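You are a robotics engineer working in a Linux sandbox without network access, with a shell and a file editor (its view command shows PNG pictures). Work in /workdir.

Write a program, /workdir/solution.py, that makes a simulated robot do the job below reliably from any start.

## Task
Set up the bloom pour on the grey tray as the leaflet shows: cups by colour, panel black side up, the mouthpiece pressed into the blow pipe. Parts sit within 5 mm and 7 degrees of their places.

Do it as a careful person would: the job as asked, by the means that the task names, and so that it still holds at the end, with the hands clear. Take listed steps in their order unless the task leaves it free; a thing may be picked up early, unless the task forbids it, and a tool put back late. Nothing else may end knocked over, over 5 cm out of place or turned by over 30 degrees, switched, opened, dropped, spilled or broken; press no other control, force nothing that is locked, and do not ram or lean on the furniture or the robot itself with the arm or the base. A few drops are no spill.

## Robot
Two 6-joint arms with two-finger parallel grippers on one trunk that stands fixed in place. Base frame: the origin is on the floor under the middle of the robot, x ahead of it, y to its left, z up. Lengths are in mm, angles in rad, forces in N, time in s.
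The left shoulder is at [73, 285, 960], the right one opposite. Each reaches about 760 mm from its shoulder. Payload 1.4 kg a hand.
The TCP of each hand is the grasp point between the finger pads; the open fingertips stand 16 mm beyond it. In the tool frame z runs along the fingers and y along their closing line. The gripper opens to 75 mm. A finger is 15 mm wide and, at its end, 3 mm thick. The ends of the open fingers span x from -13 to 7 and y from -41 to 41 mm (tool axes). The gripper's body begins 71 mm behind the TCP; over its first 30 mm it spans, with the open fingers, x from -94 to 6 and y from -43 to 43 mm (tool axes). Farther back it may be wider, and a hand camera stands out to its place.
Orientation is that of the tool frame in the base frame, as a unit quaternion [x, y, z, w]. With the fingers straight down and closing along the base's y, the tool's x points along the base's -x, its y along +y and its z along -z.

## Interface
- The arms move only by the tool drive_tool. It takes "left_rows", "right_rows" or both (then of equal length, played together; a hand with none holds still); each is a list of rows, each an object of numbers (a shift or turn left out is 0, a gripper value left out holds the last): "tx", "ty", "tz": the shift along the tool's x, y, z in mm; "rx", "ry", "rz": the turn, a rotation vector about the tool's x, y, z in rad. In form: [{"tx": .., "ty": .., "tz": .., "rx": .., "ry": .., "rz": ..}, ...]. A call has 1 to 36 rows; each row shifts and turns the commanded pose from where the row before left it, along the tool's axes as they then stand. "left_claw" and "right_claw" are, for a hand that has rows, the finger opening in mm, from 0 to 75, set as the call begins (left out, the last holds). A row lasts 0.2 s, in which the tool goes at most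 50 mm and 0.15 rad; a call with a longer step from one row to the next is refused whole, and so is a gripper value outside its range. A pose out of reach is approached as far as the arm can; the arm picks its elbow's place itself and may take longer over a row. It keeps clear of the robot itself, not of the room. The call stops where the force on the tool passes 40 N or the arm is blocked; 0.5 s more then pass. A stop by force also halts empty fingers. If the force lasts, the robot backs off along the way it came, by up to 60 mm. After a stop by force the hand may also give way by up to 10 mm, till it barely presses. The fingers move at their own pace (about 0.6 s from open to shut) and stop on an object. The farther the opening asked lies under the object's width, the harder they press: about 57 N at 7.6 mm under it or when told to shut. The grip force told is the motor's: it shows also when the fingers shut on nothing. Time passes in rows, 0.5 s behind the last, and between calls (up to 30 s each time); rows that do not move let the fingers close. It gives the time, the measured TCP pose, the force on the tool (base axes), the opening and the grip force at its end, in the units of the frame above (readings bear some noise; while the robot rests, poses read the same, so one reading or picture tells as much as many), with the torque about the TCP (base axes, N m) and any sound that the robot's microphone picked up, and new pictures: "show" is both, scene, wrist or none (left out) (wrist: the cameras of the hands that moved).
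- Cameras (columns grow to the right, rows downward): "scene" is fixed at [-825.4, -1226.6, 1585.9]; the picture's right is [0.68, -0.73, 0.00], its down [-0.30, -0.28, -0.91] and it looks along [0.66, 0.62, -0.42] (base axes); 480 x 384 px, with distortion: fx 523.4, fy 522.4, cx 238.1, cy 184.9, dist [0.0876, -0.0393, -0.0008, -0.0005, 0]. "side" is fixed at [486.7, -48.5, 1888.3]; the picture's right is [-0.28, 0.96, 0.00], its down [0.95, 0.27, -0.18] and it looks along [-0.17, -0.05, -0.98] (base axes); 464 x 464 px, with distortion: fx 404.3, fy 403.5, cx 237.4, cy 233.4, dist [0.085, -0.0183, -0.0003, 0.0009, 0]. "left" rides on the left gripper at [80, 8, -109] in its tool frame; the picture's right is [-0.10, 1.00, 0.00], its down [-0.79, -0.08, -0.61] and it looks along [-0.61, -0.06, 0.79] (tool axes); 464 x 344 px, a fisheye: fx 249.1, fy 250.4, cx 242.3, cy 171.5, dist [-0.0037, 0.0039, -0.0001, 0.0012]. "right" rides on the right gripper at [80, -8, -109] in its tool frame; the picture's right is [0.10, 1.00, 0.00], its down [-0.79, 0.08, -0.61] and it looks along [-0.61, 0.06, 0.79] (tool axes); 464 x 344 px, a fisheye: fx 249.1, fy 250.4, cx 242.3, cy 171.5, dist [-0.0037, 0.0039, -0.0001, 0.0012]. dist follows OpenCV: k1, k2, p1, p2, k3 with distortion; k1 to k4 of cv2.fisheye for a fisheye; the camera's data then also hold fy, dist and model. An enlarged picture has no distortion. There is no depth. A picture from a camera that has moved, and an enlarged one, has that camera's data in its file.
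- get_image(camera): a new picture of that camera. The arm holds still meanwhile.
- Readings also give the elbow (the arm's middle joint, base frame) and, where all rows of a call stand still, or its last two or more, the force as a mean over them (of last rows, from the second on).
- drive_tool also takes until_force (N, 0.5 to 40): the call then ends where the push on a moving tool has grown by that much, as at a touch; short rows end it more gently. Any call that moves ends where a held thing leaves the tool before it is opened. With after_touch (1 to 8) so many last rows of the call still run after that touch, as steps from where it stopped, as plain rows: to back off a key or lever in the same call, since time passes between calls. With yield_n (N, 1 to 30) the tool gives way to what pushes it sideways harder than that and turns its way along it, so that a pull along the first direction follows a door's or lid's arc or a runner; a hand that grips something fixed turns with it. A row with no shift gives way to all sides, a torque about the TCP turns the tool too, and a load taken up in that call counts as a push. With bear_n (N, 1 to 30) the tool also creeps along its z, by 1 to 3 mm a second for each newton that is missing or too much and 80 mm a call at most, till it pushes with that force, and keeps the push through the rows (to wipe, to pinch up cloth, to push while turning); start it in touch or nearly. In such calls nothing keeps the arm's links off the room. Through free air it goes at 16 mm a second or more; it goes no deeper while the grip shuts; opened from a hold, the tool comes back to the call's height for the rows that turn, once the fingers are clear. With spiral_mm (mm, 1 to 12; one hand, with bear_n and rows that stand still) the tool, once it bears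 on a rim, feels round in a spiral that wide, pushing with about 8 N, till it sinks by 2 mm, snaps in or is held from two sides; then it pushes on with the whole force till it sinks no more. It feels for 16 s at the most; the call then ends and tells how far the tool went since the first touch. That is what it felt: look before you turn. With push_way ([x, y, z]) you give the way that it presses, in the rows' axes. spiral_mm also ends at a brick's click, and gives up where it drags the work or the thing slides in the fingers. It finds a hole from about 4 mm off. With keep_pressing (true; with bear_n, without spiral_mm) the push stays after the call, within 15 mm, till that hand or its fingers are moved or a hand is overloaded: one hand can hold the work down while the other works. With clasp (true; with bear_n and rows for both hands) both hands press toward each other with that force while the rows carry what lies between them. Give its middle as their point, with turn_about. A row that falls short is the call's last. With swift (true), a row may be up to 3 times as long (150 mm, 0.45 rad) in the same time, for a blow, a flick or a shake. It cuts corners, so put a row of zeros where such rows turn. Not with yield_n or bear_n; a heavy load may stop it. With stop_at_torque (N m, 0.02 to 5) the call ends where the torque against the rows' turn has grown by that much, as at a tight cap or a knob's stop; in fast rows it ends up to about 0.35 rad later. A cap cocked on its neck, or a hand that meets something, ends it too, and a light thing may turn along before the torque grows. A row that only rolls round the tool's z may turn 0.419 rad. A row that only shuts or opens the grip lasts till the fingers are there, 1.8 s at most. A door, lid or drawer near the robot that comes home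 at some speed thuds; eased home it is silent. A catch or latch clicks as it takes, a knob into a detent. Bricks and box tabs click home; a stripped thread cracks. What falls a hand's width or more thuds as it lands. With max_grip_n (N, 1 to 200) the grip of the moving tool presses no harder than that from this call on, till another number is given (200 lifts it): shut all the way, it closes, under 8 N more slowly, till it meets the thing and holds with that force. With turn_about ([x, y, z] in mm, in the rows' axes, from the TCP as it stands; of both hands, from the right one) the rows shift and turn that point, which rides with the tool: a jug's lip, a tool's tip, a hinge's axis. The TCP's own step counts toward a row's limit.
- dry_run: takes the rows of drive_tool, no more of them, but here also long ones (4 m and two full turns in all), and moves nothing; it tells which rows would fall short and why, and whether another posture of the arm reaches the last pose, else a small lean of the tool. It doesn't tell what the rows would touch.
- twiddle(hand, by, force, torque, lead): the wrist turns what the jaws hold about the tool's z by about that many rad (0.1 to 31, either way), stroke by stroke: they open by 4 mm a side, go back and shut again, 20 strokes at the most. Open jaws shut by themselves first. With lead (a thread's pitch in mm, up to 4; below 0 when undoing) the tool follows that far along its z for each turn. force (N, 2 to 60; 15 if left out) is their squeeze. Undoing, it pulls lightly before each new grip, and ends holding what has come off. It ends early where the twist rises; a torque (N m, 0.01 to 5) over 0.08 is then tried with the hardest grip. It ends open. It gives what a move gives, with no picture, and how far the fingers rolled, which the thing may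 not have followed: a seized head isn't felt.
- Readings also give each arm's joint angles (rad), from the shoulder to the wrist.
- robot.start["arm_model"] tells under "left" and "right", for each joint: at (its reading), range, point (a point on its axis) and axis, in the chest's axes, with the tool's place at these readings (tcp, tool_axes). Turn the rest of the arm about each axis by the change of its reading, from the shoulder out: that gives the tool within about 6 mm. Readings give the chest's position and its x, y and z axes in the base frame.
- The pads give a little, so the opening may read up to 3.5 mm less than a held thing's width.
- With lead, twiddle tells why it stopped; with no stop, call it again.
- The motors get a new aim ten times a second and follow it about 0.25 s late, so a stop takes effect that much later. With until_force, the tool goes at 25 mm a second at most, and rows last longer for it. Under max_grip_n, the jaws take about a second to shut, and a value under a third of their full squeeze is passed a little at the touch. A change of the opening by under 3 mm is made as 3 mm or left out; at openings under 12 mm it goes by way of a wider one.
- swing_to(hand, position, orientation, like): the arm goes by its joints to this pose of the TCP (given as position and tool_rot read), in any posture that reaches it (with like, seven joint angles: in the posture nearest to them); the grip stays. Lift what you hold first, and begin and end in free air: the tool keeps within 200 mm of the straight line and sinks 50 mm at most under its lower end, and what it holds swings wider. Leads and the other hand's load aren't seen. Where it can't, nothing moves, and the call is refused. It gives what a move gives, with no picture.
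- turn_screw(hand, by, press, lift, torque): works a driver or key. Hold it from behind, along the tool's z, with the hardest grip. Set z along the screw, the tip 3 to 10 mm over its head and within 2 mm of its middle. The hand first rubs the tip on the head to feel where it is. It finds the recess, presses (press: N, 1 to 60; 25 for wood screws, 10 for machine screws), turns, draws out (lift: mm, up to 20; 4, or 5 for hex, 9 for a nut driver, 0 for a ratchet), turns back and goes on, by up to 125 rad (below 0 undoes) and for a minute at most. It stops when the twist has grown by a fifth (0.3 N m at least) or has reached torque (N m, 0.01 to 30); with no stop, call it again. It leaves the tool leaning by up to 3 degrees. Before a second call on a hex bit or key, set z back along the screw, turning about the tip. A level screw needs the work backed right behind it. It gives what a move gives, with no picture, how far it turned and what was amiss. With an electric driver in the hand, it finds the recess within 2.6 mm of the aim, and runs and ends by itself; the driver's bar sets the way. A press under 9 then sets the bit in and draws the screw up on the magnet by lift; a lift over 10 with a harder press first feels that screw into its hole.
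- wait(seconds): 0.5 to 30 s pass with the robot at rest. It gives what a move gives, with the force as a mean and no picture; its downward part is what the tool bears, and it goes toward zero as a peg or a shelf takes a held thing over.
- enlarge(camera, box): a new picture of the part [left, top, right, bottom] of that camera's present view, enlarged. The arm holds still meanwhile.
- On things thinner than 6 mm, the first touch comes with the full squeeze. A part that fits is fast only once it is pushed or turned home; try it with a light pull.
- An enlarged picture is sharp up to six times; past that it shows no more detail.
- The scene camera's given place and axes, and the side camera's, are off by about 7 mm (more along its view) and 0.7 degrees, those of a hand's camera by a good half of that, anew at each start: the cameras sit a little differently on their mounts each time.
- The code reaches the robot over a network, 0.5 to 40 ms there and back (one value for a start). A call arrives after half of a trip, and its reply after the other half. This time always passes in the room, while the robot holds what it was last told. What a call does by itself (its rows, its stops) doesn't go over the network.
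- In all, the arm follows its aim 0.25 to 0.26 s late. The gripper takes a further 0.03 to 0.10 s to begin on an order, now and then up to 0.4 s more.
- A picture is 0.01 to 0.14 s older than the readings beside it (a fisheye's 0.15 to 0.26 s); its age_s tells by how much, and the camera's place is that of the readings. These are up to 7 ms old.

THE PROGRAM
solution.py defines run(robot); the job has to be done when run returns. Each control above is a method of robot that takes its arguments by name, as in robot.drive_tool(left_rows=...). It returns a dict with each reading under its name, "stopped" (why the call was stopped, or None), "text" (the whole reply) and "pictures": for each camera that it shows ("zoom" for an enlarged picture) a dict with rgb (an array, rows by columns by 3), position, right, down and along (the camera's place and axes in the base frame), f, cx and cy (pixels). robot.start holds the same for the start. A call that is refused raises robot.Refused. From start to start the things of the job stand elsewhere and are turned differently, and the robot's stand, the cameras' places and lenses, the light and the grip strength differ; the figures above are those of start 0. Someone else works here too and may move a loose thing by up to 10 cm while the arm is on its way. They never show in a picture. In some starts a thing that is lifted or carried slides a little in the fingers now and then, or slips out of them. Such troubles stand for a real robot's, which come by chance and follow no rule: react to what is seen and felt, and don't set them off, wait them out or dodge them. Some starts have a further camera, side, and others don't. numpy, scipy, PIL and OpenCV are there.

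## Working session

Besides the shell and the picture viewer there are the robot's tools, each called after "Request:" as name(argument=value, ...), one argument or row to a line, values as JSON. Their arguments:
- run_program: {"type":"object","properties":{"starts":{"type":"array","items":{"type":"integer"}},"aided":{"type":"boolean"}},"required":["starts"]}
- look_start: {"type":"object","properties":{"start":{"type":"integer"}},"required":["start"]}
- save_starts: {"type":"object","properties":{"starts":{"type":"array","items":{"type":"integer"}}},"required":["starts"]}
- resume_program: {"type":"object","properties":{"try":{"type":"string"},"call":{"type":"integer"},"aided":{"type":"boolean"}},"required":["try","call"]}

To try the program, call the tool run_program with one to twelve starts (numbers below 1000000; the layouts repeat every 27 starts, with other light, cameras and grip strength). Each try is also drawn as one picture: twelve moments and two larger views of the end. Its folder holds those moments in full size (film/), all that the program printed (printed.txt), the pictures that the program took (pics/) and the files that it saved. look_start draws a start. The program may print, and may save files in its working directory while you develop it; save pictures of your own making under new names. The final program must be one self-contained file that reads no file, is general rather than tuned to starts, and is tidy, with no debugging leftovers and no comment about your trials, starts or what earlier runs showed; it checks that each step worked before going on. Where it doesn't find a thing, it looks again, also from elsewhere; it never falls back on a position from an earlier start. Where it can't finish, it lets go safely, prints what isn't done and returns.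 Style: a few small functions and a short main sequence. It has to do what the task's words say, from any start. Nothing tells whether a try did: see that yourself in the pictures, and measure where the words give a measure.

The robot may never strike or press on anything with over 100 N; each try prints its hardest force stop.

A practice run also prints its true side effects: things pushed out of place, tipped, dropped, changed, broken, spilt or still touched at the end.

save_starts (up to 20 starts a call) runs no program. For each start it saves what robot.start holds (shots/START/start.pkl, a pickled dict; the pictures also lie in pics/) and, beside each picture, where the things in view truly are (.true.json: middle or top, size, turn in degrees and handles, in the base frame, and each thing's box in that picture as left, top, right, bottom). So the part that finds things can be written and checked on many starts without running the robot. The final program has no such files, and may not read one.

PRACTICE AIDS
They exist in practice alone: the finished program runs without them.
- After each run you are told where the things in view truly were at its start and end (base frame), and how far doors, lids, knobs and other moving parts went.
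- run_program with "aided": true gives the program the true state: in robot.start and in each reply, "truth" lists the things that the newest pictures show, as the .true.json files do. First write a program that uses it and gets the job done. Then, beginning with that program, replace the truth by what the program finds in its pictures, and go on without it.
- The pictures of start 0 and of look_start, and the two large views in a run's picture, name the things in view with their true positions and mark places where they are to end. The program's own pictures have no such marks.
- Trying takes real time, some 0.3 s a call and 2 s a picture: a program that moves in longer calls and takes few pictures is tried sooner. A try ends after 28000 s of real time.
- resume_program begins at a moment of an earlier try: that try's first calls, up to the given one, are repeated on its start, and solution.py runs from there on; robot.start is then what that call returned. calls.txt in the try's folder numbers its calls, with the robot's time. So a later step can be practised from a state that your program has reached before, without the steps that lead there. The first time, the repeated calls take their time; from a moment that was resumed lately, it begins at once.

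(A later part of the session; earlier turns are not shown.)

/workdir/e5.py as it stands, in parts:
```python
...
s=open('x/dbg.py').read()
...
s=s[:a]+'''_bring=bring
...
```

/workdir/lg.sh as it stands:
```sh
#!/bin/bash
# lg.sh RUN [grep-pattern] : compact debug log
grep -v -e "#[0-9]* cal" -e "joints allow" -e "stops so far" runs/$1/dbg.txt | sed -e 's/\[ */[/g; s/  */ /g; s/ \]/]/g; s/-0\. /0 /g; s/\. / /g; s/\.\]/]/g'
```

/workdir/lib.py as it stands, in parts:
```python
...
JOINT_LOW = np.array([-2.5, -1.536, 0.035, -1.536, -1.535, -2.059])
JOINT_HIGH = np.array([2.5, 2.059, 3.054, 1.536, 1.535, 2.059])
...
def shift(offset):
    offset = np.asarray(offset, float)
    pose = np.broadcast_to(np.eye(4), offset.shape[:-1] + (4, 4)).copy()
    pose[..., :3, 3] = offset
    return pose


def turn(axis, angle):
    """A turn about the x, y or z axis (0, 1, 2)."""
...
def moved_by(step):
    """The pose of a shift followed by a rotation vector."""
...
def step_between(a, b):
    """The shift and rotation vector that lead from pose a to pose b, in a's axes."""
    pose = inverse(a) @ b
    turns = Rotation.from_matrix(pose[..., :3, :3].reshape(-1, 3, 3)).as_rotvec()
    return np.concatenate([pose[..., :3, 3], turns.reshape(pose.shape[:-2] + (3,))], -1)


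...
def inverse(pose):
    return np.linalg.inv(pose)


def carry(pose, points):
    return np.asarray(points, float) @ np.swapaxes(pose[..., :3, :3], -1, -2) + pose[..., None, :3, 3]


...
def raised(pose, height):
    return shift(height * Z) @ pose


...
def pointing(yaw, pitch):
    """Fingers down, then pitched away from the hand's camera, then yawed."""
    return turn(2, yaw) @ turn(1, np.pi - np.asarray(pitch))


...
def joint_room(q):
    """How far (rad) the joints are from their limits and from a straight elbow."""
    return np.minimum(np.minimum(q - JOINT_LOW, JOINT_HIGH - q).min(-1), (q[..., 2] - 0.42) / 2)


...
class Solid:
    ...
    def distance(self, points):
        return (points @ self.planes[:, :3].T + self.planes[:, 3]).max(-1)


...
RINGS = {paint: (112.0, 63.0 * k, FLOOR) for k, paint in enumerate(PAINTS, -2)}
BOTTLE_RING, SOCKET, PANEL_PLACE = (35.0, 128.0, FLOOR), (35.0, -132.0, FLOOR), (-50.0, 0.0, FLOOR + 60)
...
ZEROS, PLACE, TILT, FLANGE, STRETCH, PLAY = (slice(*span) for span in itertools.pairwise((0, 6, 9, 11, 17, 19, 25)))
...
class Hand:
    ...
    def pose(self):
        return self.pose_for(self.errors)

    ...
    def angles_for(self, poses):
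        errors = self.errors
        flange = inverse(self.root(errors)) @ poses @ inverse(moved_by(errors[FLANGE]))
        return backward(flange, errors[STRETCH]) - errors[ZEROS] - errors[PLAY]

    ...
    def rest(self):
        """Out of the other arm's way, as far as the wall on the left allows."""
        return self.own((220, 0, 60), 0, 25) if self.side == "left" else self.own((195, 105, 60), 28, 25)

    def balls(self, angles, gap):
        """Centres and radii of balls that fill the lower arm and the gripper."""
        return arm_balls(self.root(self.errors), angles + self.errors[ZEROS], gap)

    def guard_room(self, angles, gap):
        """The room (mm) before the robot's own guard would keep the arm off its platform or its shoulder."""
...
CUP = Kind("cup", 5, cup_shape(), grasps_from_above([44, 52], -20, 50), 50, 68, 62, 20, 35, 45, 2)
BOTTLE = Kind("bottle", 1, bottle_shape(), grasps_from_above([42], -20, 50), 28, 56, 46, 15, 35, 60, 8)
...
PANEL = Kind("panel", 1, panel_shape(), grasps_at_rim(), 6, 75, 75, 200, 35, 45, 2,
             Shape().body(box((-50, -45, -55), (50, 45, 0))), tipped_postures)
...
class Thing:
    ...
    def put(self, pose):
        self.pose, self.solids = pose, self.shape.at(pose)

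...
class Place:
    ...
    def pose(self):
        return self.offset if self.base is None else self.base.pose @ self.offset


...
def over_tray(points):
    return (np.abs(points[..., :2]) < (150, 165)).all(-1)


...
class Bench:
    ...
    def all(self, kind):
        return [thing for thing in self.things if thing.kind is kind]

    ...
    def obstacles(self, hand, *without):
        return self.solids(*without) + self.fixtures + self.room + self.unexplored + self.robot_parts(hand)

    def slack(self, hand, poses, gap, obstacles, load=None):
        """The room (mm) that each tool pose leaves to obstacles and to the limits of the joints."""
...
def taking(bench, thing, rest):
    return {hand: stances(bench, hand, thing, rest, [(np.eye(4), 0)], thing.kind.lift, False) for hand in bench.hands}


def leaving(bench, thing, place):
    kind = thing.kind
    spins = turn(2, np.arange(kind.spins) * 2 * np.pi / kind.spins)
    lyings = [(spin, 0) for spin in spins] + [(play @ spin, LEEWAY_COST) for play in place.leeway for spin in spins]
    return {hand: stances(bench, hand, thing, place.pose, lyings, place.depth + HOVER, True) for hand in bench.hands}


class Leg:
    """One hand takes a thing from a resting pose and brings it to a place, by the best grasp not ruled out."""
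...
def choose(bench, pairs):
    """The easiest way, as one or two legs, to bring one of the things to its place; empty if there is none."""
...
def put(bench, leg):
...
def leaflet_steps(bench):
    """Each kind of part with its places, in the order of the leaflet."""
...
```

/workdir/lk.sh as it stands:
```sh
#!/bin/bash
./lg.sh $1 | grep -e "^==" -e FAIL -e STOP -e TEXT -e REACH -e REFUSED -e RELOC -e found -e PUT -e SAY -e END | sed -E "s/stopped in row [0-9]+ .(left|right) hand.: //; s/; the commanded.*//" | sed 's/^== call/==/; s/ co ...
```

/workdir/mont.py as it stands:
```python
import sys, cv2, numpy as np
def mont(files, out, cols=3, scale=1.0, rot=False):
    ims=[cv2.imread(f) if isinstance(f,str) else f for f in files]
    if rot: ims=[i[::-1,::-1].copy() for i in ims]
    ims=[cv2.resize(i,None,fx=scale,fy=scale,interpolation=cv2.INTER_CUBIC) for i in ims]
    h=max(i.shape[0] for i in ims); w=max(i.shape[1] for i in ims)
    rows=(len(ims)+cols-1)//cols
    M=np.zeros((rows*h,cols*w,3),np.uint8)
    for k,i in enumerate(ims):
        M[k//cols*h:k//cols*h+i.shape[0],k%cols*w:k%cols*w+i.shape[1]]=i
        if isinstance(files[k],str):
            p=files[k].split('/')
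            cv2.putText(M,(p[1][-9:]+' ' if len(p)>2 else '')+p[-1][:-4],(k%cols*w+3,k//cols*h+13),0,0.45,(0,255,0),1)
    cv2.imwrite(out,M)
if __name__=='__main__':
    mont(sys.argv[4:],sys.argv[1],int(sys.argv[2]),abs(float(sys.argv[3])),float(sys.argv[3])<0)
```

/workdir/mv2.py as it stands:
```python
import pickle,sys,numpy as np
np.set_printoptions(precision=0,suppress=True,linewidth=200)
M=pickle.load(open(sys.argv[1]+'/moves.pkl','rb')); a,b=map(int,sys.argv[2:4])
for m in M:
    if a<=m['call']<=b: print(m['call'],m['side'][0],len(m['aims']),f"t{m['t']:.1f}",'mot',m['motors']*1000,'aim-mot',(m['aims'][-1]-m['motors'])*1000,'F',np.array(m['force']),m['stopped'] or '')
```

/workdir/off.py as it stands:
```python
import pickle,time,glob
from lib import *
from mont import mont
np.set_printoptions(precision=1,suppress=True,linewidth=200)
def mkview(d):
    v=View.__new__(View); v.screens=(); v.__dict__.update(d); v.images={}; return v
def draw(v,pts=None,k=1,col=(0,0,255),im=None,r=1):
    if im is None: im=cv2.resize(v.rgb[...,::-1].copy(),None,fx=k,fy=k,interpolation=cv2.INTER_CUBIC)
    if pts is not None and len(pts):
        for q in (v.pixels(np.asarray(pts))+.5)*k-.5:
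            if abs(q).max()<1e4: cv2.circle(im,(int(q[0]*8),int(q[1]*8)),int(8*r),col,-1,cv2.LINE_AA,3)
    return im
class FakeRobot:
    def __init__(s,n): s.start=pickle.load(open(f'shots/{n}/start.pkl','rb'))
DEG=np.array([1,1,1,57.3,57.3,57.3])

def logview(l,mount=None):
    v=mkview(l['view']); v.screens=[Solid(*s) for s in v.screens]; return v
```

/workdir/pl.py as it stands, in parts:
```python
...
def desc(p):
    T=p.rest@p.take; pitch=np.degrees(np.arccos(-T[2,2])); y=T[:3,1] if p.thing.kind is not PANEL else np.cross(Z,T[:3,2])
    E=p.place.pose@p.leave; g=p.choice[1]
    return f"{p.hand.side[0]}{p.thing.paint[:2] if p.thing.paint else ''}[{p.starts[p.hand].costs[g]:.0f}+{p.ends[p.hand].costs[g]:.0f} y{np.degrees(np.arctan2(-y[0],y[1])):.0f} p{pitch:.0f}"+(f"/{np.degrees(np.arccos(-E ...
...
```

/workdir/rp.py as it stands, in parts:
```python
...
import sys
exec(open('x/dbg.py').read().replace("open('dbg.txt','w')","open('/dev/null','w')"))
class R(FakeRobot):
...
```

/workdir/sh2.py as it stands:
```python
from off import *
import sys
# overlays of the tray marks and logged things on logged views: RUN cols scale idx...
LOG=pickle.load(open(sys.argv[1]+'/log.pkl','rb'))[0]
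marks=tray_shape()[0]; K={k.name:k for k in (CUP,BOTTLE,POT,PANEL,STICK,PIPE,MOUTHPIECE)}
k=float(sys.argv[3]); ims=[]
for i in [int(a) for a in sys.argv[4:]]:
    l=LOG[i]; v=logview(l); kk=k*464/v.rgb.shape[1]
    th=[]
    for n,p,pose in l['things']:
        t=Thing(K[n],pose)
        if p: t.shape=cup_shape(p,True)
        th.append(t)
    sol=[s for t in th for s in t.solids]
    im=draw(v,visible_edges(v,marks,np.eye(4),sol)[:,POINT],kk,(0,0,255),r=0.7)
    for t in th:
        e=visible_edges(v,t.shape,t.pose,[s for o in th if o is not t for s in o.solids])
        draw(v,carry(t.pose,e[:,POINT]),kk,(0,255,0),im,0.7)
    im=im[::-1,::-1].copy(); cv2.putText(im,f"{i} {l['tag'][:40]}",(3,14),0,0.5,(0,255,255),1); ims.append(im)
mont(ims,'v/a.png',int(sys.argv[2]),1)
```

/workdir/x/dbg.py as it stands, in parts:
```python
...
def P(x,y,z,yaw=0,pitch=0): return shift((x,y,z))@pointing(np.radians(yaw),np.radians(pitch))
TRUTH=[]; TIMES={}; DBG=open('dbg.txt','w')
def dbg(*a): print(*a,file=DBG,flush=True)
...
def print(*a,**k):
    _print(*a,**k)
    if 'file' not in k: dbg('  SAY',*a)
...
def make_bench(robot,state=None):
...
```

```bash
cd /workdir && cat lay.py; cat pl.py | head -20; python mv2.py runs/077_start21 884 892 | cut -c1-150; ls runs/077_start21 runs/077_start22 runs/077_start23 | grep state | tr '\n' ' '
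```

```text
from off import *
import json
OFFS={0:(0,0),5:(0,0),10:(0,0),11:(0,0),12:(0,0),18:(0,0),1:(100,150),4:(100,150),14:(100,150),2:(0,50),13:(0,50),19:(0,50),3:(50,0),15:(50,0),6:(100,100),8:(100,100),16:(100,100),7:(50,50),9:(50,50),17:(50,50)}
def truth(n):
    T={}
    for f in glob.glob(f'shots/{n}/pics/*.true.json'):
        for t in json.load(open(f))['things']: T[(t['name'],tuple(t['centre']))]=t
    o=np.array([342.3+OFFS[n%27][0],OFFS[n%27][1]-3.1,0]); out=[]
    for (k,c),t in sorted(T.items()):
        p=np.array(c)-o; p[2]=0; kind=[K for K in (CUP,BOTTLE,POT,PANEL,STICK,PIPE) if K.name in k][0]
        yaw=np.radians(t['yaw'])+(np.pi/2 if kind in (CUP,PANEL) else 0)
        if kind is PANEL: p[2]=55
        th=Thing(kind,shift(p)@turn(2,yaw))
        if kind is CUP: th.paint=k.split()[1]
        out.append(th)
    for K,ps in ((STICK,[(140.7,-191.9-41*k,0) for k in range(5)]),(PIPE,[(34.7,-391.9,0)]),(MOUTHPIECE,[(110,-399.3,0)])):
        out=[t for t in out if t.kind is not K]+[Thing(K,shift(p)) for p in ps]
    return out
def fake(n,off=None):
    r=FakeRobot(n); hands=[Hand(r,s) for s in ('left','right')]; off=OFFS[n%27] if off is None else off
    for h in hands:
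        h.errors[PLACE]=np.array(TRAY_GUESS)-(342.3+off[0],off[1]-3.1,729); h.reply=dict(h.reply); park(h)
    b=Bench(hands); b.things=truth(n); b.unexplored=[]
    for t in b.things:
        if t.kind.holder: b.holders+=t.kind.holder.at(t.pose)
    return b
def park(h): h.angles=h.angles_for(h.rest)
from lay import *
import sys
def desc(p):
    T=p.rest@p.take; pitch=np.degrees(np.arccos(-T[2,2])); y=T[:3,1] if p.thing.kind is not PANEL else np.cross(Z,T[:3,2])
    E=p.place.pose@p.leave; g=p.choice[1]
    return f"{p.hand.side[0]}{p.thing.paint[:2] if p.thing.paint else ''}[{p.starts[p.hand].costs[g]:.0f}+{p.ends[p.hand].costs[g]:.0f} y{np.degrees(np.arctan2(-y[0],y[1])):.0f} p{pitch:.0f}"+(f"/{np.degrees(np.arccos(-E[2,2])):.0f}" if p.thing.kind is PANEL else f" h{p.grasp[2,3]:.0f}{'s' if lean(p.leave@inverse(p.grasp))>.01 else ''}" if p.thing.kind is STICK else '')+"]"
def sim(b,p):
    h,t=p.hand,p.thing; k=t.kind; s=''
    try: b.route(h,h.pose,t.pose@p.come@shift(-k.back*Z),k.opening)
    except Trouble: s+='!ROUTE1'
    t.put(upright(p.place.pose@p.leave@inverse(p.grasp)) if k is not PANEL else p.place.pose); t.place=p.place
    try: b.route(h,p.place.pose@p.go@shift(-k.back*Z),h.pose,k.release)
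    except Trouble: s+='!ROUTE3'
    return s
def job(n,off=None,only=None):
    b=fake(n,off); t0=time.time(); print(n,off or OFFS[n]); b.stick_holders=[t.pose for t in b.all(STICK)]
    def steps():
        yield CUP,[Place(shift(RINGS[p]),15,paint=p) for p in PAINTS]
        yield BOTTLE,[Place(shift(BOTTLE_RING),17)]
        yield POT,[Place(shift(d),10) for d in DISCS]
884 r 3 t966.0 mot [ 963.  948. 1548. -330. -892. 1056.] aim-mot [  0. -41.  14.   6.   2.   0.] F [ 4.  7. -4.] 
885 r 3 t966.9 mot [ 963.  922. 1553. -307. -892. 1056.] aim-mot [  0. -38.   9.  -1.   2.   0.] F [ 2.  4. -4.] 
886 r 3 t967.8 mot [ 962.  899. 1552. -286. -892. 1054.] aim-mot [  1. -34. -19.  -8.   2.   2.] F [ 0.  0. -4.] 
887 r 3 t968.7 mot [ 963.  883. 1552. -281. -889. 1052.] aim-mot [  0. -29. -22.   3.  -1.  -8.] F [ 1.  2. -4.] 
888 r 15 t972.1 mot [  255.   557.  2012.   880. -1112.  -356.] aim-mot [ -8.  14. -17.  21.  -3. -21.] F [-5.  2. -0.] 
889 l 21 t976.8 mot [ -433.   183.  1660.  1215.   522. -1752.] aim-mot [  2.  18. -24.  10.  17.   7.] F [-5.  1. -3.] 
892 r 3 t978.3 mot [  253.   571.  2007.   890. -1112.  -374.] aim-mot [ -8.  12. -15.  16. -15. -18.] F [-5.  1.  1.] 
state104.pkl state187.pkl state217.pkl state274.pkl state34.pkl state343.pkl state399.pkl state454.pkl state512.pkl state586.pkl state644.pkl state773.pkl state840.pkl state925.pkl state1000.pkl state1018.pkl state1066.pkl state1075.pkl state1081.pkl state1090.pkl state1110.pkl state1116.pkl state1284.pkl state129.pkl state1581.pkl state1589.pkl state1597.pkl state1605.pkl state1613.pkl state1622.pkl state185.pkl state260.pkl state34.pkl state348.pkl state402.pkl state494.pkl state611.pkl state684.pkl state780.pkl state849.pkl state968.pkl state974.pkl state982.pkl state991.pkl state118.pkl state173.pkl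 state183.pkl state252.pkl state308.pkl state316.pkl state324.pkl state34.pkl state386.pkl state42.pkl 
```

```bash
cd /workdir && python - <<'E'
import glob,json,numpy as np
for n in range(20,27):
    T={}
    for f in glob.glob(f'shots/{n}/pics/*.true.json'):
        for t in json.load(open(f))['things']: T[(t['name'],tuple(t['centre']))]=t
    p=[c for k,c in T if 'panel' in k][0]; o=np.round((np.array(p[:2])-(267,302))/50)*50
    print(n,o,len(T),' '.join(f"{k.split()[1][:3] if 'cup' in k else k.split()[-1][:3]}({c[0]-342.3-o[0]:.0f},{c[1]+3.1-o[1]:.0f})" for k,c in sorted(T) if 'stick' not in k))
E
cat > st21.py <<'E'
from off import *
from pl import desc
import lib,sys
exec(open('x/dbg.py').read().replace("open('dbg.txt','w')","open('/tmp/dbg.txt','w')"))
class R:
    Refused=Exception; start=None
def load(f): return make_bench(R(),f)
E
cat > an11.py <<'E'
from st21 import *
b=load('runs/077_start21/state840.pkl'); M=pickle.load(open('runs/077_start21/moves.pkl','rb'))
t=b.all(PANEL)[0]; pl=leaflet_steps(b)[3][1][0]
for h in b.hands: print(h.side,np.degrees(h.errors[ZEROS]),h.errors[PLACE])
for k in range(3):
    w=choose(b,[(t,pl)]); print([desc(l) for l in w],[l.cost for l in w])
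l=Leg(t,t.pose,pl,taking(b,t,t.pose),leaving(b,t,pl)); print(np.sort(l.costs.ravel())[:8],desc(l))
h=b.hands[1]; bot=b.all(BOTTLE)[0]; others=b.obstacles(h,t)
for m in M:
    if 841<=m['call']<=889 and m['side']=='right':
        for q in (list(m['aims']) if len(m['aims'])>8 else [])+[m['motors']]:
            c,r=h.balls(q[None],m['gap']); h.angles=q; d=min((s.distance(c[0])-r).min() for s in bot.solids)
            pts=carry(h.pose@inverse(w[0].grasp),PANEL.skin); dp=min(s.distance(pts).min() for s in bot.solids)
            if len(m['aims'])>8 or m['call']%4==0: print(m['call'],h.pose[:3,3].round(),f'arm {d:.0f} panel {dp:.0f} low {pts[:,2].min():.0f}' if m['held']!='None' else f'arm {d:.0f}')
E
python an11.py 2>&1 | cut -c1-150 | grep -v "arm [0-9][0-9][0-9]$"
```

```text
20 [0. 0.] 16 bot(-69,-386) bla(-50,-305) pin(-125,-305) pur(-65,-220) whi(-145,-386) yel(-146,-219) pan(-75,305) pip(35,-392) pot(45,-297) pot(100,240) pot(100,365)
21 [0. 0.] 16 bot(-10,-403) bla(-50,-305) pin(-146,-307) pur(-50,-225) whi(-86,-375) yel(-138,-237) pan(-75,305) pip(35,-392) pot(45,-297) pot(100,240) pot(148,389)
22 [100. 100.] 16 bot(-54,-398) bla(-50,-305) pin(-125,-305) pur(-50,-225) whi(-125,-385) yel(-125,-225) pan(-75,305) pip(35,-392) pot(45,-297) pot(100,365) pot(125,232)
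23 [0. 0.] 16 bot(77,-416) bla(-50,-305) pin(-133,-295) pur(-50,-225) whi(-136,-376) yel(-136,-207) pan(-75,305) pip(35,-392) pot(45,-297) pot(100,365) pot(122,239)
24 [50. 50.] 16 bot(-63,-417) bla(-50,-305) pin(-135,-298) pur(-50,-225) whi(-144,-401) yel(-125,-225) pan(-75,305) pip(35,-392) pot(45,-297) pot(139,373) pot(141,248)
25 [50. 50.] 16 bot(-50,-385) bla(-50,-305) pin(-125,-305) pur(-50,-225) whi(-125,-385) yel(-125,-225) pan(-75,305) pip(35,-392) pot(45,-297) pot(100,240) pot(100,365)
26 [100.  50.] 16 bot(-50,-385) bla(-50,-305) pin(-125,-305) pur(-50,-225) whi(-109,-371) yel(-125,-225) pan(-75,305) pip(35,-392) pot(45,-297) pot(100,240) pot(116,383)
left [ 0.   0.8 -0.1 -0.7 -0.4 -0.9] [45.  72.2 -2.7]
right [-1.   0.8  0.1  1.3 -3.6 -0.2] [55.2 69.4 -4.8]
['r[17+18 y113 p69/69]'] [np.float64(37.15938419489491)]
['r[17+18 y113 p69/69]'] [np.float64(37.15938419489491)]
['r[17+18 y113 p69/69]'] [np.float64(37.15938419489491)]
[37.2 43.2  inf  inf  inf  inf  inf  inf] r[17+18 y113 p69/69]
843 [-49.  79. 157.] arm 92
843 [-48. 107. 148.] arm 67
843 [-47. 135. 139.] arm 38
843 [-55. 155. 120.] arm 22
843 [-66. 176. 104.] arm 9
843 [-77. 197.  87.] arm 6
843 [-77. 197.  87.] arm 6
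843 [-77. 197.  87.] arm 6
843 [-77. 197.  87.] arm 6
843 [-65. 187. 105.] arm 10
848 [-65. 189. 105.] arm 11
852 [-67. 188. 100.] arm 10
856 [-72. 190.  93.] arm 6
860 [-83. 193.  80.] arm 2
864 [-88. 210.  77.] arm 17
872 [-90. 223.  78.] arm 25
876 [-88. 219.  98.] arm 26
880 [-89. 218. 105.] arm 27
884 [-90. 217. 115.] arm 31 panel 117 low 47
888 [-86. 224. 163.] arm 60 panel 139 low 104
888 [-86. 188. 156.] arm 46 panel 111 low 96
888 [-84. 159. 155.] arm 45 panel 91 low 94
888 [-84. 127. 152.] arm 41 panel 72 low 86
888 [-82.  98. 152.] arm 67 panel 56 low 86
888 [-79.  70. 152.] arm 93 panel 48 low 86
888 [-77.  41. 152.] arm 119 panel 39 low 86
888 [-75.  12. 152.] arm 146 panel 34 low 86
888 [-72. -16. 153.] arm 170 panel 30 low 87
888 [-61. -41. 156.] arm 182 panel 28 low 91
888 [-60. -72. 146.] arm 198 panel 36 low 76
888 [ -58. -102.  147.] arm 219 panel 55 low 77
888 [ -58. -102.  147.] arm 219 panel 55 low 77
888 [ -58. -102.  147.] arm 219 panel 55 low 77
888 [ -58. -102.  147.] arm 219 panel 55 low 77
888 [ -61. -101.  147.] arm 219 panel 56 low 76
```

```bash
cd /workdir && sed -i 's/17:(50,50)}/17:(50,50),20:(0,0),21:(0,0),22:(100,100),23:(0,0),24:(50,50),25:(50,50),26:(100,50)}/' lay.py && cat > an12.py <<'E'
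from st21 import *
b=load('runs/077_start21/state840.pkl'); t=b.all(PANEL)[0]; pl=leaflet_steps(b)[3][1][0]
def parts(b,h,poses,gap,t):
    q=h.angles_for(poses); jr=70*joint_room(q); g=h.guard_room(q,gap); c,r=h.balls(q,gap); r=r+np.clip(r-8,0,3)
    names={id(s):str(x) for x in b.things for s in x.solids}
    obs=b.obstacles(h,t); d=np.array([(s.distance(c)-r).min(1) for s in obs])
    j=np.minimum(q-JOINT_LOW,JOINT_HIGH-q).argmin(1)
    return jr,j,g,d.min(0),[names.get(id(obs[k]),f'o{k-len(obs)}') for k in d.argmin(0)]
def report(h,rest,letting):
    rows=[]
    for tools,entries,cost in PANEL.postures(PANEL.tools,over_tray(rest[:3,3]),letting):
        P=[rest@tools,raised(rest@tools,16 if letting else 35)]+[rest@entries@shift(-s*45*Z) for s in (1,.5,0)]
        R=[parts(b,h,p,75,t) for p in P]; rows.append(R)
    out={}
    for g in range(len(PANEL.tools)):
        best=None
        for v,R in enumerate(rows):
            jr=min((r[0][g],r[1][g]) for r in R); gd=min(r[2][g] for r in R); ob=min((r[3][g],r[4][g]) for r in R)
            s=min(jr[0],gd,ob[0])
            if best is None or s>best[0]: best=(s,f"v{v} j{jr[1]}:{jr[0]:.0f} g{gd:.0f} {ob[1][:6]}:{ob[0]:.0f}")
        out[g]=best
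    return out
for h in b.hands:
    A=report(h,t.pose,False); B=[report(h,pl.pose@turn(2,a),True) for a in (0,np.pi)]
    rank=sorted(A,key=lambda g:-min(A[g][0],max(x[g][0] for x in B)))
    print(h.side,len(A))
    for g in rank[:12 if h.side=='right' else 5]:
        T=t.pose@PANEL.tools[g]; print('  ',g,T[:2,3].round()-t.pose[:2,3].round(),f"dir{np.degrees(np.arctan2(T[1,2],T[0,2])):.0f} cam{T[0,0]:+.1f}",'|',A[g][1],'|',max((x[g] for x in B))[1])
E
python an12.py
```

```text
left 262
   200 [ 10. -95.] dir86 cam+1.0 | v7 j3:-1 g-1 pot:-0 | v5 j4:20 g18 pot:13
   213 [ 21. -90.] dir83 cam+1.0 | v7 j5:-5 g4 pot:-1 | v7 j4:24 g14 bottle:9
   186 [  0. -96.] dir90 cam+1.0 | v7 j3:-3 g-5 pot:-2 | v6 j4:25 g23 pot:18
   215 [ 21. -90.] dir93 cam+1.0 | v7 j3:-5 g19 pot:-1 | v7 j4:28 g-4 o-1:-5
   202 [ 10. -95.] dir96 cam+1.0 | v7 j3:-7 g11 pot:-2 | v7 j2:29 g-2 o-1:-2
right 262
   177 [-11. -95.] dir113 cam-0.9 | v7 j4:34 g10 bottle:3 | v7 j4:30 g52 stick:2
   191 [  0. -96.] dir110 cam-0.9 | v7 j4:35 g15 bottle:2 | v7 j4:29 g55 o-16:1
   250 [ 47. -62.] dir97 cam-1.0 | v7 j5:29 g43 o-30:3 | v7 j4:28 g77 o-16:-0
   239 [ 40. -74.] dir98 cam-1.0 | v7 j5:32 g36 bottle:1 | v7 j4:27 g71 o-16:-0
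   205 [ 10. -95.] dir106 cam-1.0 | v7 j4:36 g20 bottle:-2 | v7 j4:28 g58 o-16:-0
   189 [  0. -96.] dir100 cam-1.0 | v7 j5:41 g-1 bottle:-3 | v5 j4:23 g35 o-16:13
   251 [ 47. -62.] dir107 cam-1.0 | v7 j4:21 g58 o-30:3 | v7 j4:27 g97 stick:-3
   253 [ 47. -62.] dir117 cam-0.9 | v7 j2:7 g76 o-30:2 | v7 j3:21 g118 stick:-4
   175 [-11. -95.] dir103 cam-1.0 | v1 j3:39 g-4 bottle:-4 | v7 j4:27 g30 pot:15
   255 [ 47. -62.] dir127 cam-0.8 | v0 j4:0 g85 bottle:-3 | v7 j3:-4 g132 o-16:0
   161 [-22. -90.] dir106 cam-1.0 | v0 j3:30 g-5 bottle:-3 | v7 j4:27 g27 pot:10
   214 [ 21. -90.] dir83 cam-1.0 | v7 j5:45 g-4 bottle:-5 | v5 j4:30 g22 o-16:16
```

```bash
cd /workdir && for f in runs/0[4-7]*/dbg.txt; do r=$(echo $f | cut -d/ -f2); ./lk.sh $r 900 2>/dev/null | grep "panel \[" | sed "s/^/$r /" | cut -c1-210; done | sed 's/ t[0-9]* / /; s/RELOCATE panel; //g' | tail -42
```

```text
040_start9 == 605 right panel [-75.1 305.1] -> [-50 0 66] c21 y-14 p75 h 3; P [5.3 0.1];
040_start9 == 672 left panel [-45 1.8] -> [-50 0 66] c16 y13 p82 h 3; P [3.4 0.4];
044_start4 == 644 right panel [-74.9 305.3] -> [-50 0 65] c20 y166 p78 h 3; STOP 682 the arm was blocked; creep 23mm n10 FAIL [-1 -2 -11.3] w2.4 f2;
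044_start4 == 705 right panel [-76.5 305.1] -> [-50 0 65] c22 y-35 p75 h 3;
044_start4 == 707 right panel [-76.5 305.1] -> [-50 0 65] c22 y162 p79 h 3; P [7.5 0.7];
044_start4 == 787 left panel [-51.9 7.2] -> [-50 0 65] c18 y18 p75 h 3; creep 7mm n8 FAIL [1.7 1.2 -3.6] w4.0 f4; creep 3mm n8 FAIL [-0.3 1.5 -4.1] w5.1 f3; P [5.3 0.1];
044_start4 == 858 right panel [-47.9 -4.3] -> [-50 0 65] c16 y-14 p82 h 3; RELOCATE white cup; found white cup [112.9 63.2 5];
044_start7 == 720 right panel [-75 305.1] -> [-50 0 65] c19 y-24 p75 h 3;
044_start7 == 722 right panel [-75 305.1] -> [-50 0 65] c21 y-34 p69 h 3; P [3.7 1.5];
047_start4 == 538 right panel [-74.9 305.3] -> [-50 0 65] c20 y166 p78 h 3; STOP 576 the arm was blocked; creep 35mm n13 FAIL [-1.4 -2.8 -26.9] w3.2 f6; SAY the panel was not lifted;
047_start4 == 607 right panel [-75.6 305.3] -> [-50 0 65] c24 y-24 p79 h 3; STOP 649 the arm was blocked; P [2.5 0.2];
047_start7 == 619 right panel [-75.2 305.1] -> [-50 0 65] c20 y-27 p75 h 3; P [5.4 1];
047_start7 == 693 left panel [-46.1 3.5] -> [-50 0 65] c17 y18 p78 h 3; creep 3mm n7 FAIL [2.7 0.4 -1] w3.4 f3; P [3.2 0.4];
050_start4 == 575 right panel [-74.8 305] -> [-50 0 65] c20 y166 p78 h 3; P [2.6 0.3];
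050_start7 == 596 right panel [-74.9 304.9] -> [-50 0 65] c20 y-27 p75 h 3; P [5.5 0.6];
050_start7 == 672 left panel [-46.8 4.5] -> [-50 0 65] c16 y17 p78 h 3; P [2.2 0.1];
066_start0 == 681 right panel [-75 304.4] -> [-50 0 65] c43 y20 p69 h 3; found panel [-40.5 37.2 64]; P [38.4 6.5];
066_start0 == 768 left panel [-40.5 37.2] -> [-50 0 65] c17 y-3 p78 h 3; creep 3mm n7 FAIL [3.2 -0.2 -1.5] w3.2 f4; P [1.5 0.2];
066_start13 == 719 right panel [-74.9 304.8] -> [-50 0 65] c35 y30 p69 h 3; found panel [-37.6 47.2 64.9]; P [48.8 4.9];
066_start13 == 818 left panel [-37.6 47.2] -> [-50 0 65] c18 y-1 p78 h 3; creep 5mm n8 FAIL [-3.3 -0.1 -3.6] w5.2 f3; P [1.7 0.3];
066_start4 == 690 right panel [-75 304.9] -> [-50 0 65] c19 y166 p78 h 3; STOP 752 the arm was blocked; creep 35mm n25 FAIL [-0.5 -1 -28.1] w1.9 f5; SAY the panel was not lifted;
066_start4 == 796 right panel [-74.5 305.1] -> [-50 0 65] c22 y170 p79 h 3; STOP 857 the arm was blocked; creep 35mm n25 FAIL [-0.9 -1.6 -21.6] w1.9 f6; SAY the panel was not lifted;
066_start4 == 905 right panel [-73.9 306] -> [-50 0 65] c22 y-23 p75 h 3; STOP 970 the arm was blocked; P [3.1 0.1];
074_start10 == 766 right panel [-75.2 304.6] -> [-50 0 65] c40 y20 p69 h 3; found panel [-31.4 37.7 64.3]; P [42 7.1];
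074_start10 == 848 left panel [-31.4 37.7] -> [-50 0 65] c20 y-4 p78 h 3; creep 1mm n7 FAIL [2.3 -0.1 -1.5] w2.6 f3 ; P [1.7 0.4];
074_start14 == 815 right panel [-75.1 305.3] -> [-50 0 65] c18 y176 p78 h 3; P [1.9 0.3];
074_start16 == 891 right panel [-75 305.2] -> [-50 0 65] c18 y-27 p75 h 3; P [2.1 0.8];
074_start19 == 783 right panel [-74.7 305.1] -> [-50 0 65] c35 y30 p69 h 3; found panel [-37.7 33.8 64.4]; P [36 5.9];
074_start19 == 880 left panel [-37.7 33.8] -> [-50 0 65] c16 y8 p78 h 3; P [1.6 0.2];
075_start29 == 761 right panel [-75.1 305.1] -> [-50 0 65] c29 y13 p69 h 3; P [22.2 8.7];
075_start29 == 835 right panel [-27.8 1] -> [-50 0 65] c18 y-11 p75 h 3; P [1.4 0.9];
075_start33 == 906 right panel [-75.1 305.1] -> [-50 0 65] c18 y-27 p75 h 3; P [1 0.4];
075_start37 == 743 right panel [-75.4 304.7] -> [-50 0 65] c38 y23 p69 h 3; found panel [-16.6 29 63.9]; P [44.3 10.5];
075_start37 == 825 right panel [-16.6 29] -> [-50 0 65] c25 y-10 p78 h 3; P [21 6];
075_start37 == 905 right panel [-32.2 -11.2] -> [-50 0 65] c18 y-9 p78 h 3; P [1.1 0.3];
077_start20 == 805 right panel [-74.8 305] -> [-50 0 65] c37 y23 p69 h 3; P [22.5 12.1];
077_start20 == 877 right panel [-28.5 6.1] -> [-50 0 65] c25 y-19 p69 h 3; P [4 2.6];
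077_start20 == 953 left panel [-48.3 3.5] -> [-50 0 65] c19 y1 p82 h 3;
077_start21 == 840 right panel [-74.9 304.9] -> [-50 0 65] c37 y23 p69 h 3; found panel [-26.8 20 64.8]; P [30.6 9.9];
077_start21 == 925 right panel [-26.8 20] -> [-50 0 65] c23 y-13 p69 h 3; SAY Giving up: the panel was not found again; SAY Not done: panel, stick, pipe, mouthpiece; SAY real 1203 cpu 219 r
077_start22 == 780 right panel [-75.3 304.9] -> [-50 0 65] c19 y-27 p75 h 3; P [3.3 0.4];
```

```bash
cd /workdir && cat > an13.py <<'E'
from st21 import *
b=load('runs/077_start23/state386.pkl')
for t in b.all(CUP): t.put(shift(RINGS[t.paint]))
t=b.all(BOTTLE)[0]; h=b.hands[1]
print([(str(x),x.pose[:2,3].round()) for x in b.things if x.pose[1,3]<-280])
obs=b.obstacles(h,t)
for height,beyond,gap in ((42,0,56),(42,0,40),(42,10,40),(46,10,38),(66,0,28),(66,10,28),(68,12,26)):
    G=[(y,p) for p in range(-50,91,10) for y in range(0,360,5)]
    T=np.array([t.pose@shift(height*Z)@pointing(np.radians(y),np.radians(p))@shift(-beyond*Z) for y,p in G])
    s=np.min([b.slack(h,P,gap,obs) for P in (T,raised(T,35),raised(T,17),T@shift(-20*Z),T@shift(-40*Z),T@shift(-60*Z))],0)
    print(height,beyond,gap,[(G[k],round(s[k],1)) for k in np.argsort(-s)[:6]])
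E
python an13.py 2>&1 | sed 's/np.float64//g; s/array//g'| cut -c1-400; python sh2.py runs/077_start23 2 1.5 12 13 14 15
```

```text
[('pot', ([  45., -297.])), ('bottle', ([  77., -416.])), ('pipe', ([  34., -392.])), ('stick', ([ 139., -315.])), ('stick', ([ 139., -356.])), ('mouthpiece', ([ 109., -400.]))]
42 0 56 [((235, 0), (-3.5)), ((230, -10), (-5.9)), ((130, 0), (-6.4)), ((125, 10), (-6.9)), ((250, 30), (-8.1)), ((120, 20), (-8.3))]
42 0 40 [((235, 0), (-3.5)), ((230, -10), (-5.9)), ((130, 0), (-6.4)), ((125, 10), (-6.9)), ((30, -20), (-8.0)), ((250, 30), (-8.1))]
42 10 40 [((235, 0), (-3.5)), ((230, -10), (-5.6)), ((130, 0), (-6.4)), ((125, 10), (-7.1)), ((225, -40), (-7.8)), ((35, -10), (-8.0))]
46 10 38 [((235, 0), (-3.5)), ((230, -10), (-5.6)), ((130, 0), (-6.4)), ((125, 10), (-7.1)), ((225, -40), (-7.9)), ((35, -10), (-8.0))]
66 0 28 [((235, 0), (-3.5)), ((230, -10), (-5.9)), ((130, 0), (-6.4)), ((105, -30), (-6.4)), ((125, 10), (-6.8)), ((250, 30), (-8.1))]
66 10 28 [((235, 0), (-3.5)), ((105, -30), (-5.3)), ((285, 60), (-5.4)), ((230, -10), (-5.6)), ((55, 0), (-5.8)), ((110, -40), (-6.3))]
68 12 26 [((285, 60), (-2.6)), ((110, -40), (-2.7)), ((235, 0), (-3.5)), ((115, -40), (-5.0)), ((105, -30), (-5.4)), ((230, -10), (-5.6))]
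```

View /workdir/v/a.png

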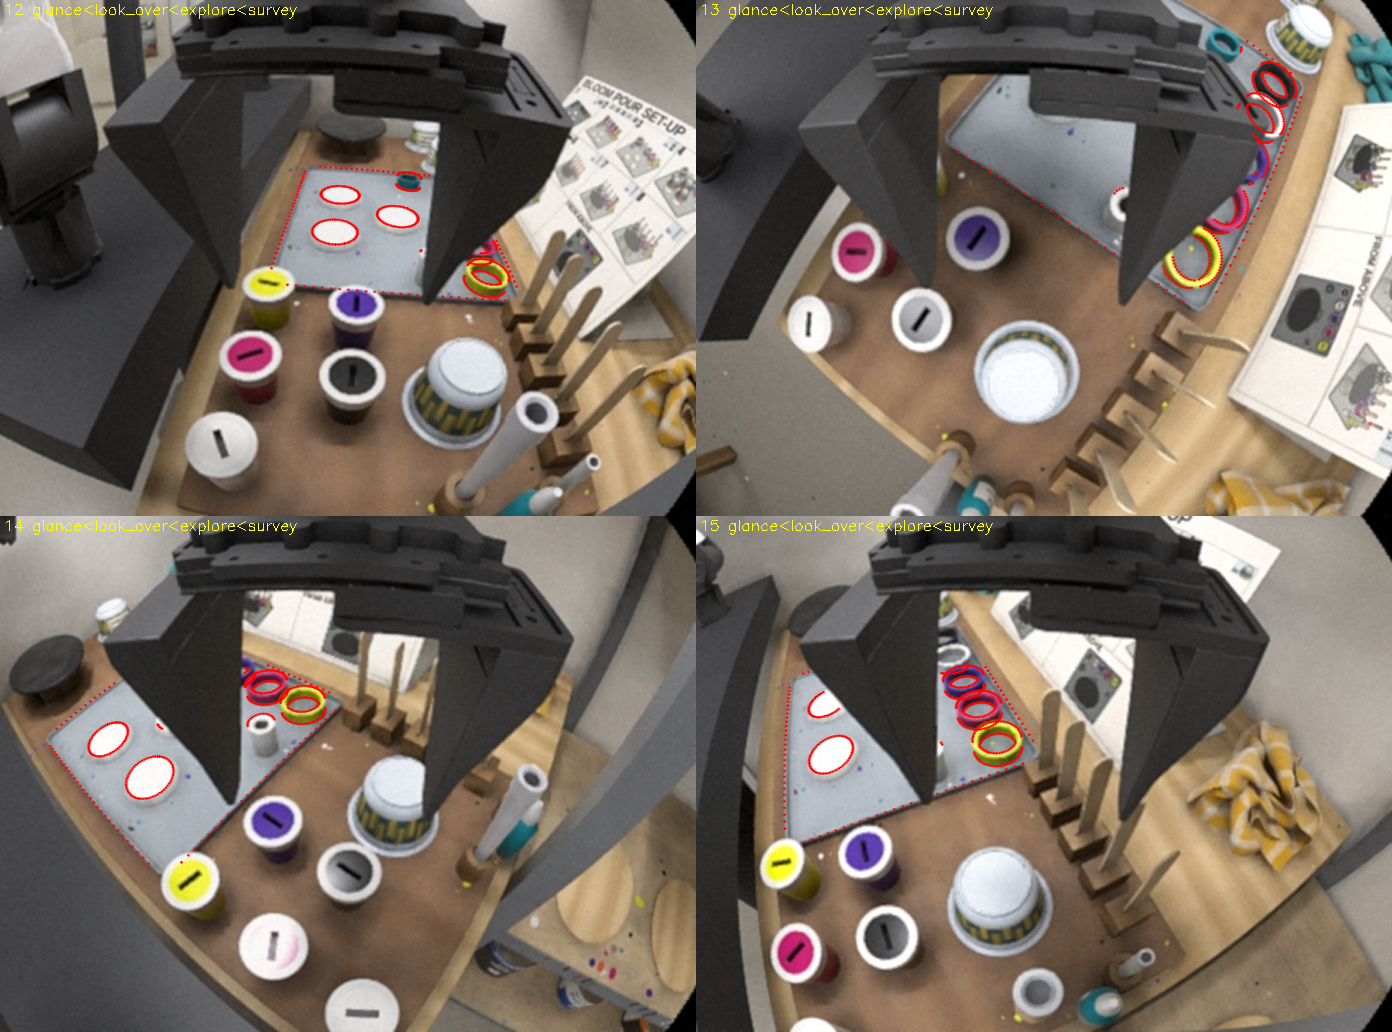

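```bash
cd /workdir && cat > an14.py <<'E'
from st21 import *
import lib
from mc import fresh
def postures(tools,on_tray,variants):
    ahead = turn(2, np.arctan2(tools[:, 1, 2], tools[:, 0, 2]))
    hinge = ahead @ shift((80 if on_tray else 42) * X)
    for tip, steeper in variants:
        rim = shift(tools[:, :3, 3]) @ ahead @ shift(-20 * X)
        entries = rim @ shift(-10 * Z) @ turn(1, np.radians(tip + steeper)) @ shift(37.5 * Z) @ inverse(rim) @ tools
        yield hinge @ turn(1, np.radians(tip)) @ inverse(hinge) @ tools, entries
def slacks(b,h,t,rest,variants,height):
    obs=b.obstacles(h,t); out=[]
    for tools,entries in postures(PANEL.tools,over_tray(rest[:3,3]),variants):
        mid=entries@moved_by(step_between(entries,tools)/2)
        P=[rest@tools,raised(rest@tools,height),rest@mid]+[rest@entries@shift(-s*45*Z) for s in (1,.5,0)]
        s=np.full(len(tools),16.)
        for p in P:
            k=s>-2; s[k]=np.minimum(s[k],b.slack(h,p[k],75,obs))
        out.append(s)
    return np.array(out)
def benches():
    yield '21',load('runs/077_start21/state840.pkl')
    yield '19',load('runs/074_start19/state783.pkl')
if __name__=='__main__':
  V=[(tip,st) for tip in (12,15,18,21,24) for st in (4,11,18,25,32)]
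  for name,b in benches():
    t=b.all(PANEL)[0]
    for h in b.hands:
        S=slacks(b,h,t,t.pose,V,35); print(name,h.side)
        for tip in (12,15,18,21,24):
            row=[]
            for v,s in zip(V,S):
                if v[0]==tip:
                    g=s.argmax(); T=t.pose@PANEL.tools[g]; row.append(f"{v}:{s[g]:3.0f} g{g} d{np.degrees(np.arctan2(T[1,2],T[0,2])):.0f}c{T[0,0]:+.0f}" if s[g]>0 else f'{v}: -')
            print('   ',' | '.join(row))
E
python an14.py
```

```text
21 left
    (12, 4): - | (12, 11): - | (12, 18): - | (12, 25): - | (12, 32): -
    (15, 4): - | (15, 11): - | (15, 18): - | (15, 25): - | (15, 32): -
    (18, 4): - | (18, 11): - | (18, 18): - | (18, 25): - | (18, 32): -
    (21, 4): - | (21, 11): - | (21, 18): - | (21, 25): - | (21, 32): -
    (24, 4): - | (24, 11): - | (24, 18): - | (24, 25): - | (24, 32):  1 g225 d80c-1
21 right
    (12, 4): - | (12, 11):  2 g228 d100c+1 | (12, 18):  2 g228 d100c+1 | (12, 25):  5 g177 d113c-1 | (12, 32):  3 g177 d113c-1
    (15, 4):  4 g240 d108c+1 | (15, 11): 10 g228 d100c+1 | (15, 18):  5 g177 d113c-1 | (15, 25):  5 g177 d113c-1 | (15, 32):  5 g177 d113c-1
    (18, 4):  9 g228 d100c+1 | (18, 11):  7 g228 d100c+1 | (18, 18): 10 g233 d120c-1 | (18, 25):  9 g191 d110c-1 | (18, 32):  8 g193 d120c-1
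    (21, 4): 10 g228 d100c+1 | (21, 11): 12 g226 d90c+1 | (21, 18): 15 g193 d120c-1 | (21, 25): 16 g193 d120c-1 | (21, 32):  6 g231 d110c-1
    (24, 4):  8 g228 d100c+1 | (24, 11): 15 g226 d90c+1 | (24, 18): 16 g193 d120c-1 | (24, 25): 12 g226 d90c+1 | (24, 32):  2 g231 d110c-1
19 left
    (12, 4): - | (12, 11): - | (12, 18): - | (12, 25): - | (12, 32): -
    (15, 4): - | (15, 11): - | (15, 18): - | (15, 25): - | (15, 32): -
    (18, 4): - | (18, 11): - | (18, 18): - | (18, 25): - | (18, 32): -
    (21, 4): - | (21, 11):  4 g212 d73c-1 | (21, 18):  4 g212 d73c-1 | (21, 25):  6 g212 d73c-1 | (21, 32):  4 g212 d73c-1
    (24, 4):  3 g212 d73c-1 | (24, 11):  4 g212 d73c-1 | (24, 18):  5 g212 d73c-1 | (24, 25):  8 g199 d76c-1 | (24, 32): -
19 right
    (12, 4): - | (12, 11):  3 g240 d108c+1 | (12, 18):  2 g217 d103c+1 | (12, 25):  2 g217 d103c+1 | (12, 32):  2 g228 d100c+1
    (15, 4):  5 g240 d108c+1 | (15, 11): 12 g228 d100c+1 | (15, 18):  8 g228 d100c+1 | (15, 25):  5 g228 d100c+1 | (15, 32):  2 g228 d100c+1
    (18, 4): 10 g228 d100c+1 | (18, 11): 10 g228 d100c+1 | (18, 18): 11 g193 d120c-1 | (18, 25):  8 g220 d113c-1 | (18, 32):  6 g229 d100c-1
    (21, 4): 13 g228 d100c+1 | (21, 11):  8 g228 d100c+1 | (21, 18): 13 g207 d116c-1 | (21, 25): 13 g229 d100c-1 | (21, 32):  6 g238 d88c-1
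    (24, 4): 11 g228 d100c+1 | (24, 11): 12 g193 d120c-1 | (24, 18): 12 g239 d98c-1 | (24, 25): 10 g238 d88c-1 | (24, 32):  2 g227 d90c-1
```

```bash
cd /workdir && cat > an15.py <<'E'
from an14 import *
VT=[(8,4),(12,10),(15,4),(15,11),(18,4),(18,10),(21,4),(21,11),(18,18),(21,18),(21,25)]
VL=[(8,4),(12,4),(12,10),(15,4),(15,11)]
for name,b in benches():
    t=b.all(PANEL)[0]; h=b.hands[1]; S=slacks(b,h,t,t.pose,VT,35); A=S.max(0); print(name)
    for x,y in ((0,0),(20,0),(0,20),(20,20),(-10,20)):
        row=[]
        for yaw in (-0.9,-0.6,-0.3,0,0.3,0.6):
            L=np.max([slacks(b,h,t,shift(PANEL_PLACE)@shift((x,y,0))@turn(2,yaw+k*np.pi),VL,16) for k in (0,1)],0); B=L.max(0)
            m=np.minimum(A,B); g=(m+.01*(A+B)).argmax()
            row.append(f"{yaw}: {A[g]:.0f}/{B[g]:.0f} g{g} {VT[S[:,g].argmax()]}" if m[g]>0 else f'{yaw}: -')
        print('  ',x,y,' | '.join(row))
E
python an15.py
```

```text
21
   0 0 -0.9: - | -0.6: - | -0.3: 13/8 g239 (21, 25) | 0: - | 0.3: - | 0.6: -
   20 0 -0.9: - | -0.6: 10/3 g243 (18, 18) | -0.3: 8/9 g218 (21, 25) | 0: - | 0.3: - | 0.6: -
   0 20 -0.9: - | -0.6: - | -0.3: 13/4 g239 (21, 25) | 0: 13/3 g239 (21, 25) | 0.3: - | 0.6: -
   20 20 -0.9: - | -0.6: 2/3 g253 (21, 11) | -0.3: 2/3 g253 (21, 11) | 0: - | 0.3: - | 0.6: -
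   -10 20 -0.9: - | -0.6: - | -0.3: 4/4 g250 (21, 18) | 0: 13/4 g239 (21, 25) | 0.3: - | 0.6: -
19
   0 0 -0.9: - | -0.6: - | -0.3: - | 0: - | 0.3: - | 0.6: -
   20 0 -0.9: - | -0.6: - | -0.3: 8/2 g218 (21, 25) | 0: - | 0.3: - | 0.6: -
   0 20 -0.9: - | -0.6: - | -0.3: 7/4 g241 (18, 18) | 0: 7/4 g241 (18, 18) | 0.3: 11/3 g220 (21, 18) | 0.6: -
   20 20 -0.9: - | -0.6: - | -0.3: 8/2 g218 (21, 25) | 0: 11/1 g239 (21, 18) | 0.3: - | 0.6: -
   -10 20 -0.9: - | -0.6: - | -0.3: 0/5 g251 (21, 11) | 0: 7/8 g241 (18, 18) | 0.3: 11/7 g220 (21, 18) | 0.6: -
```

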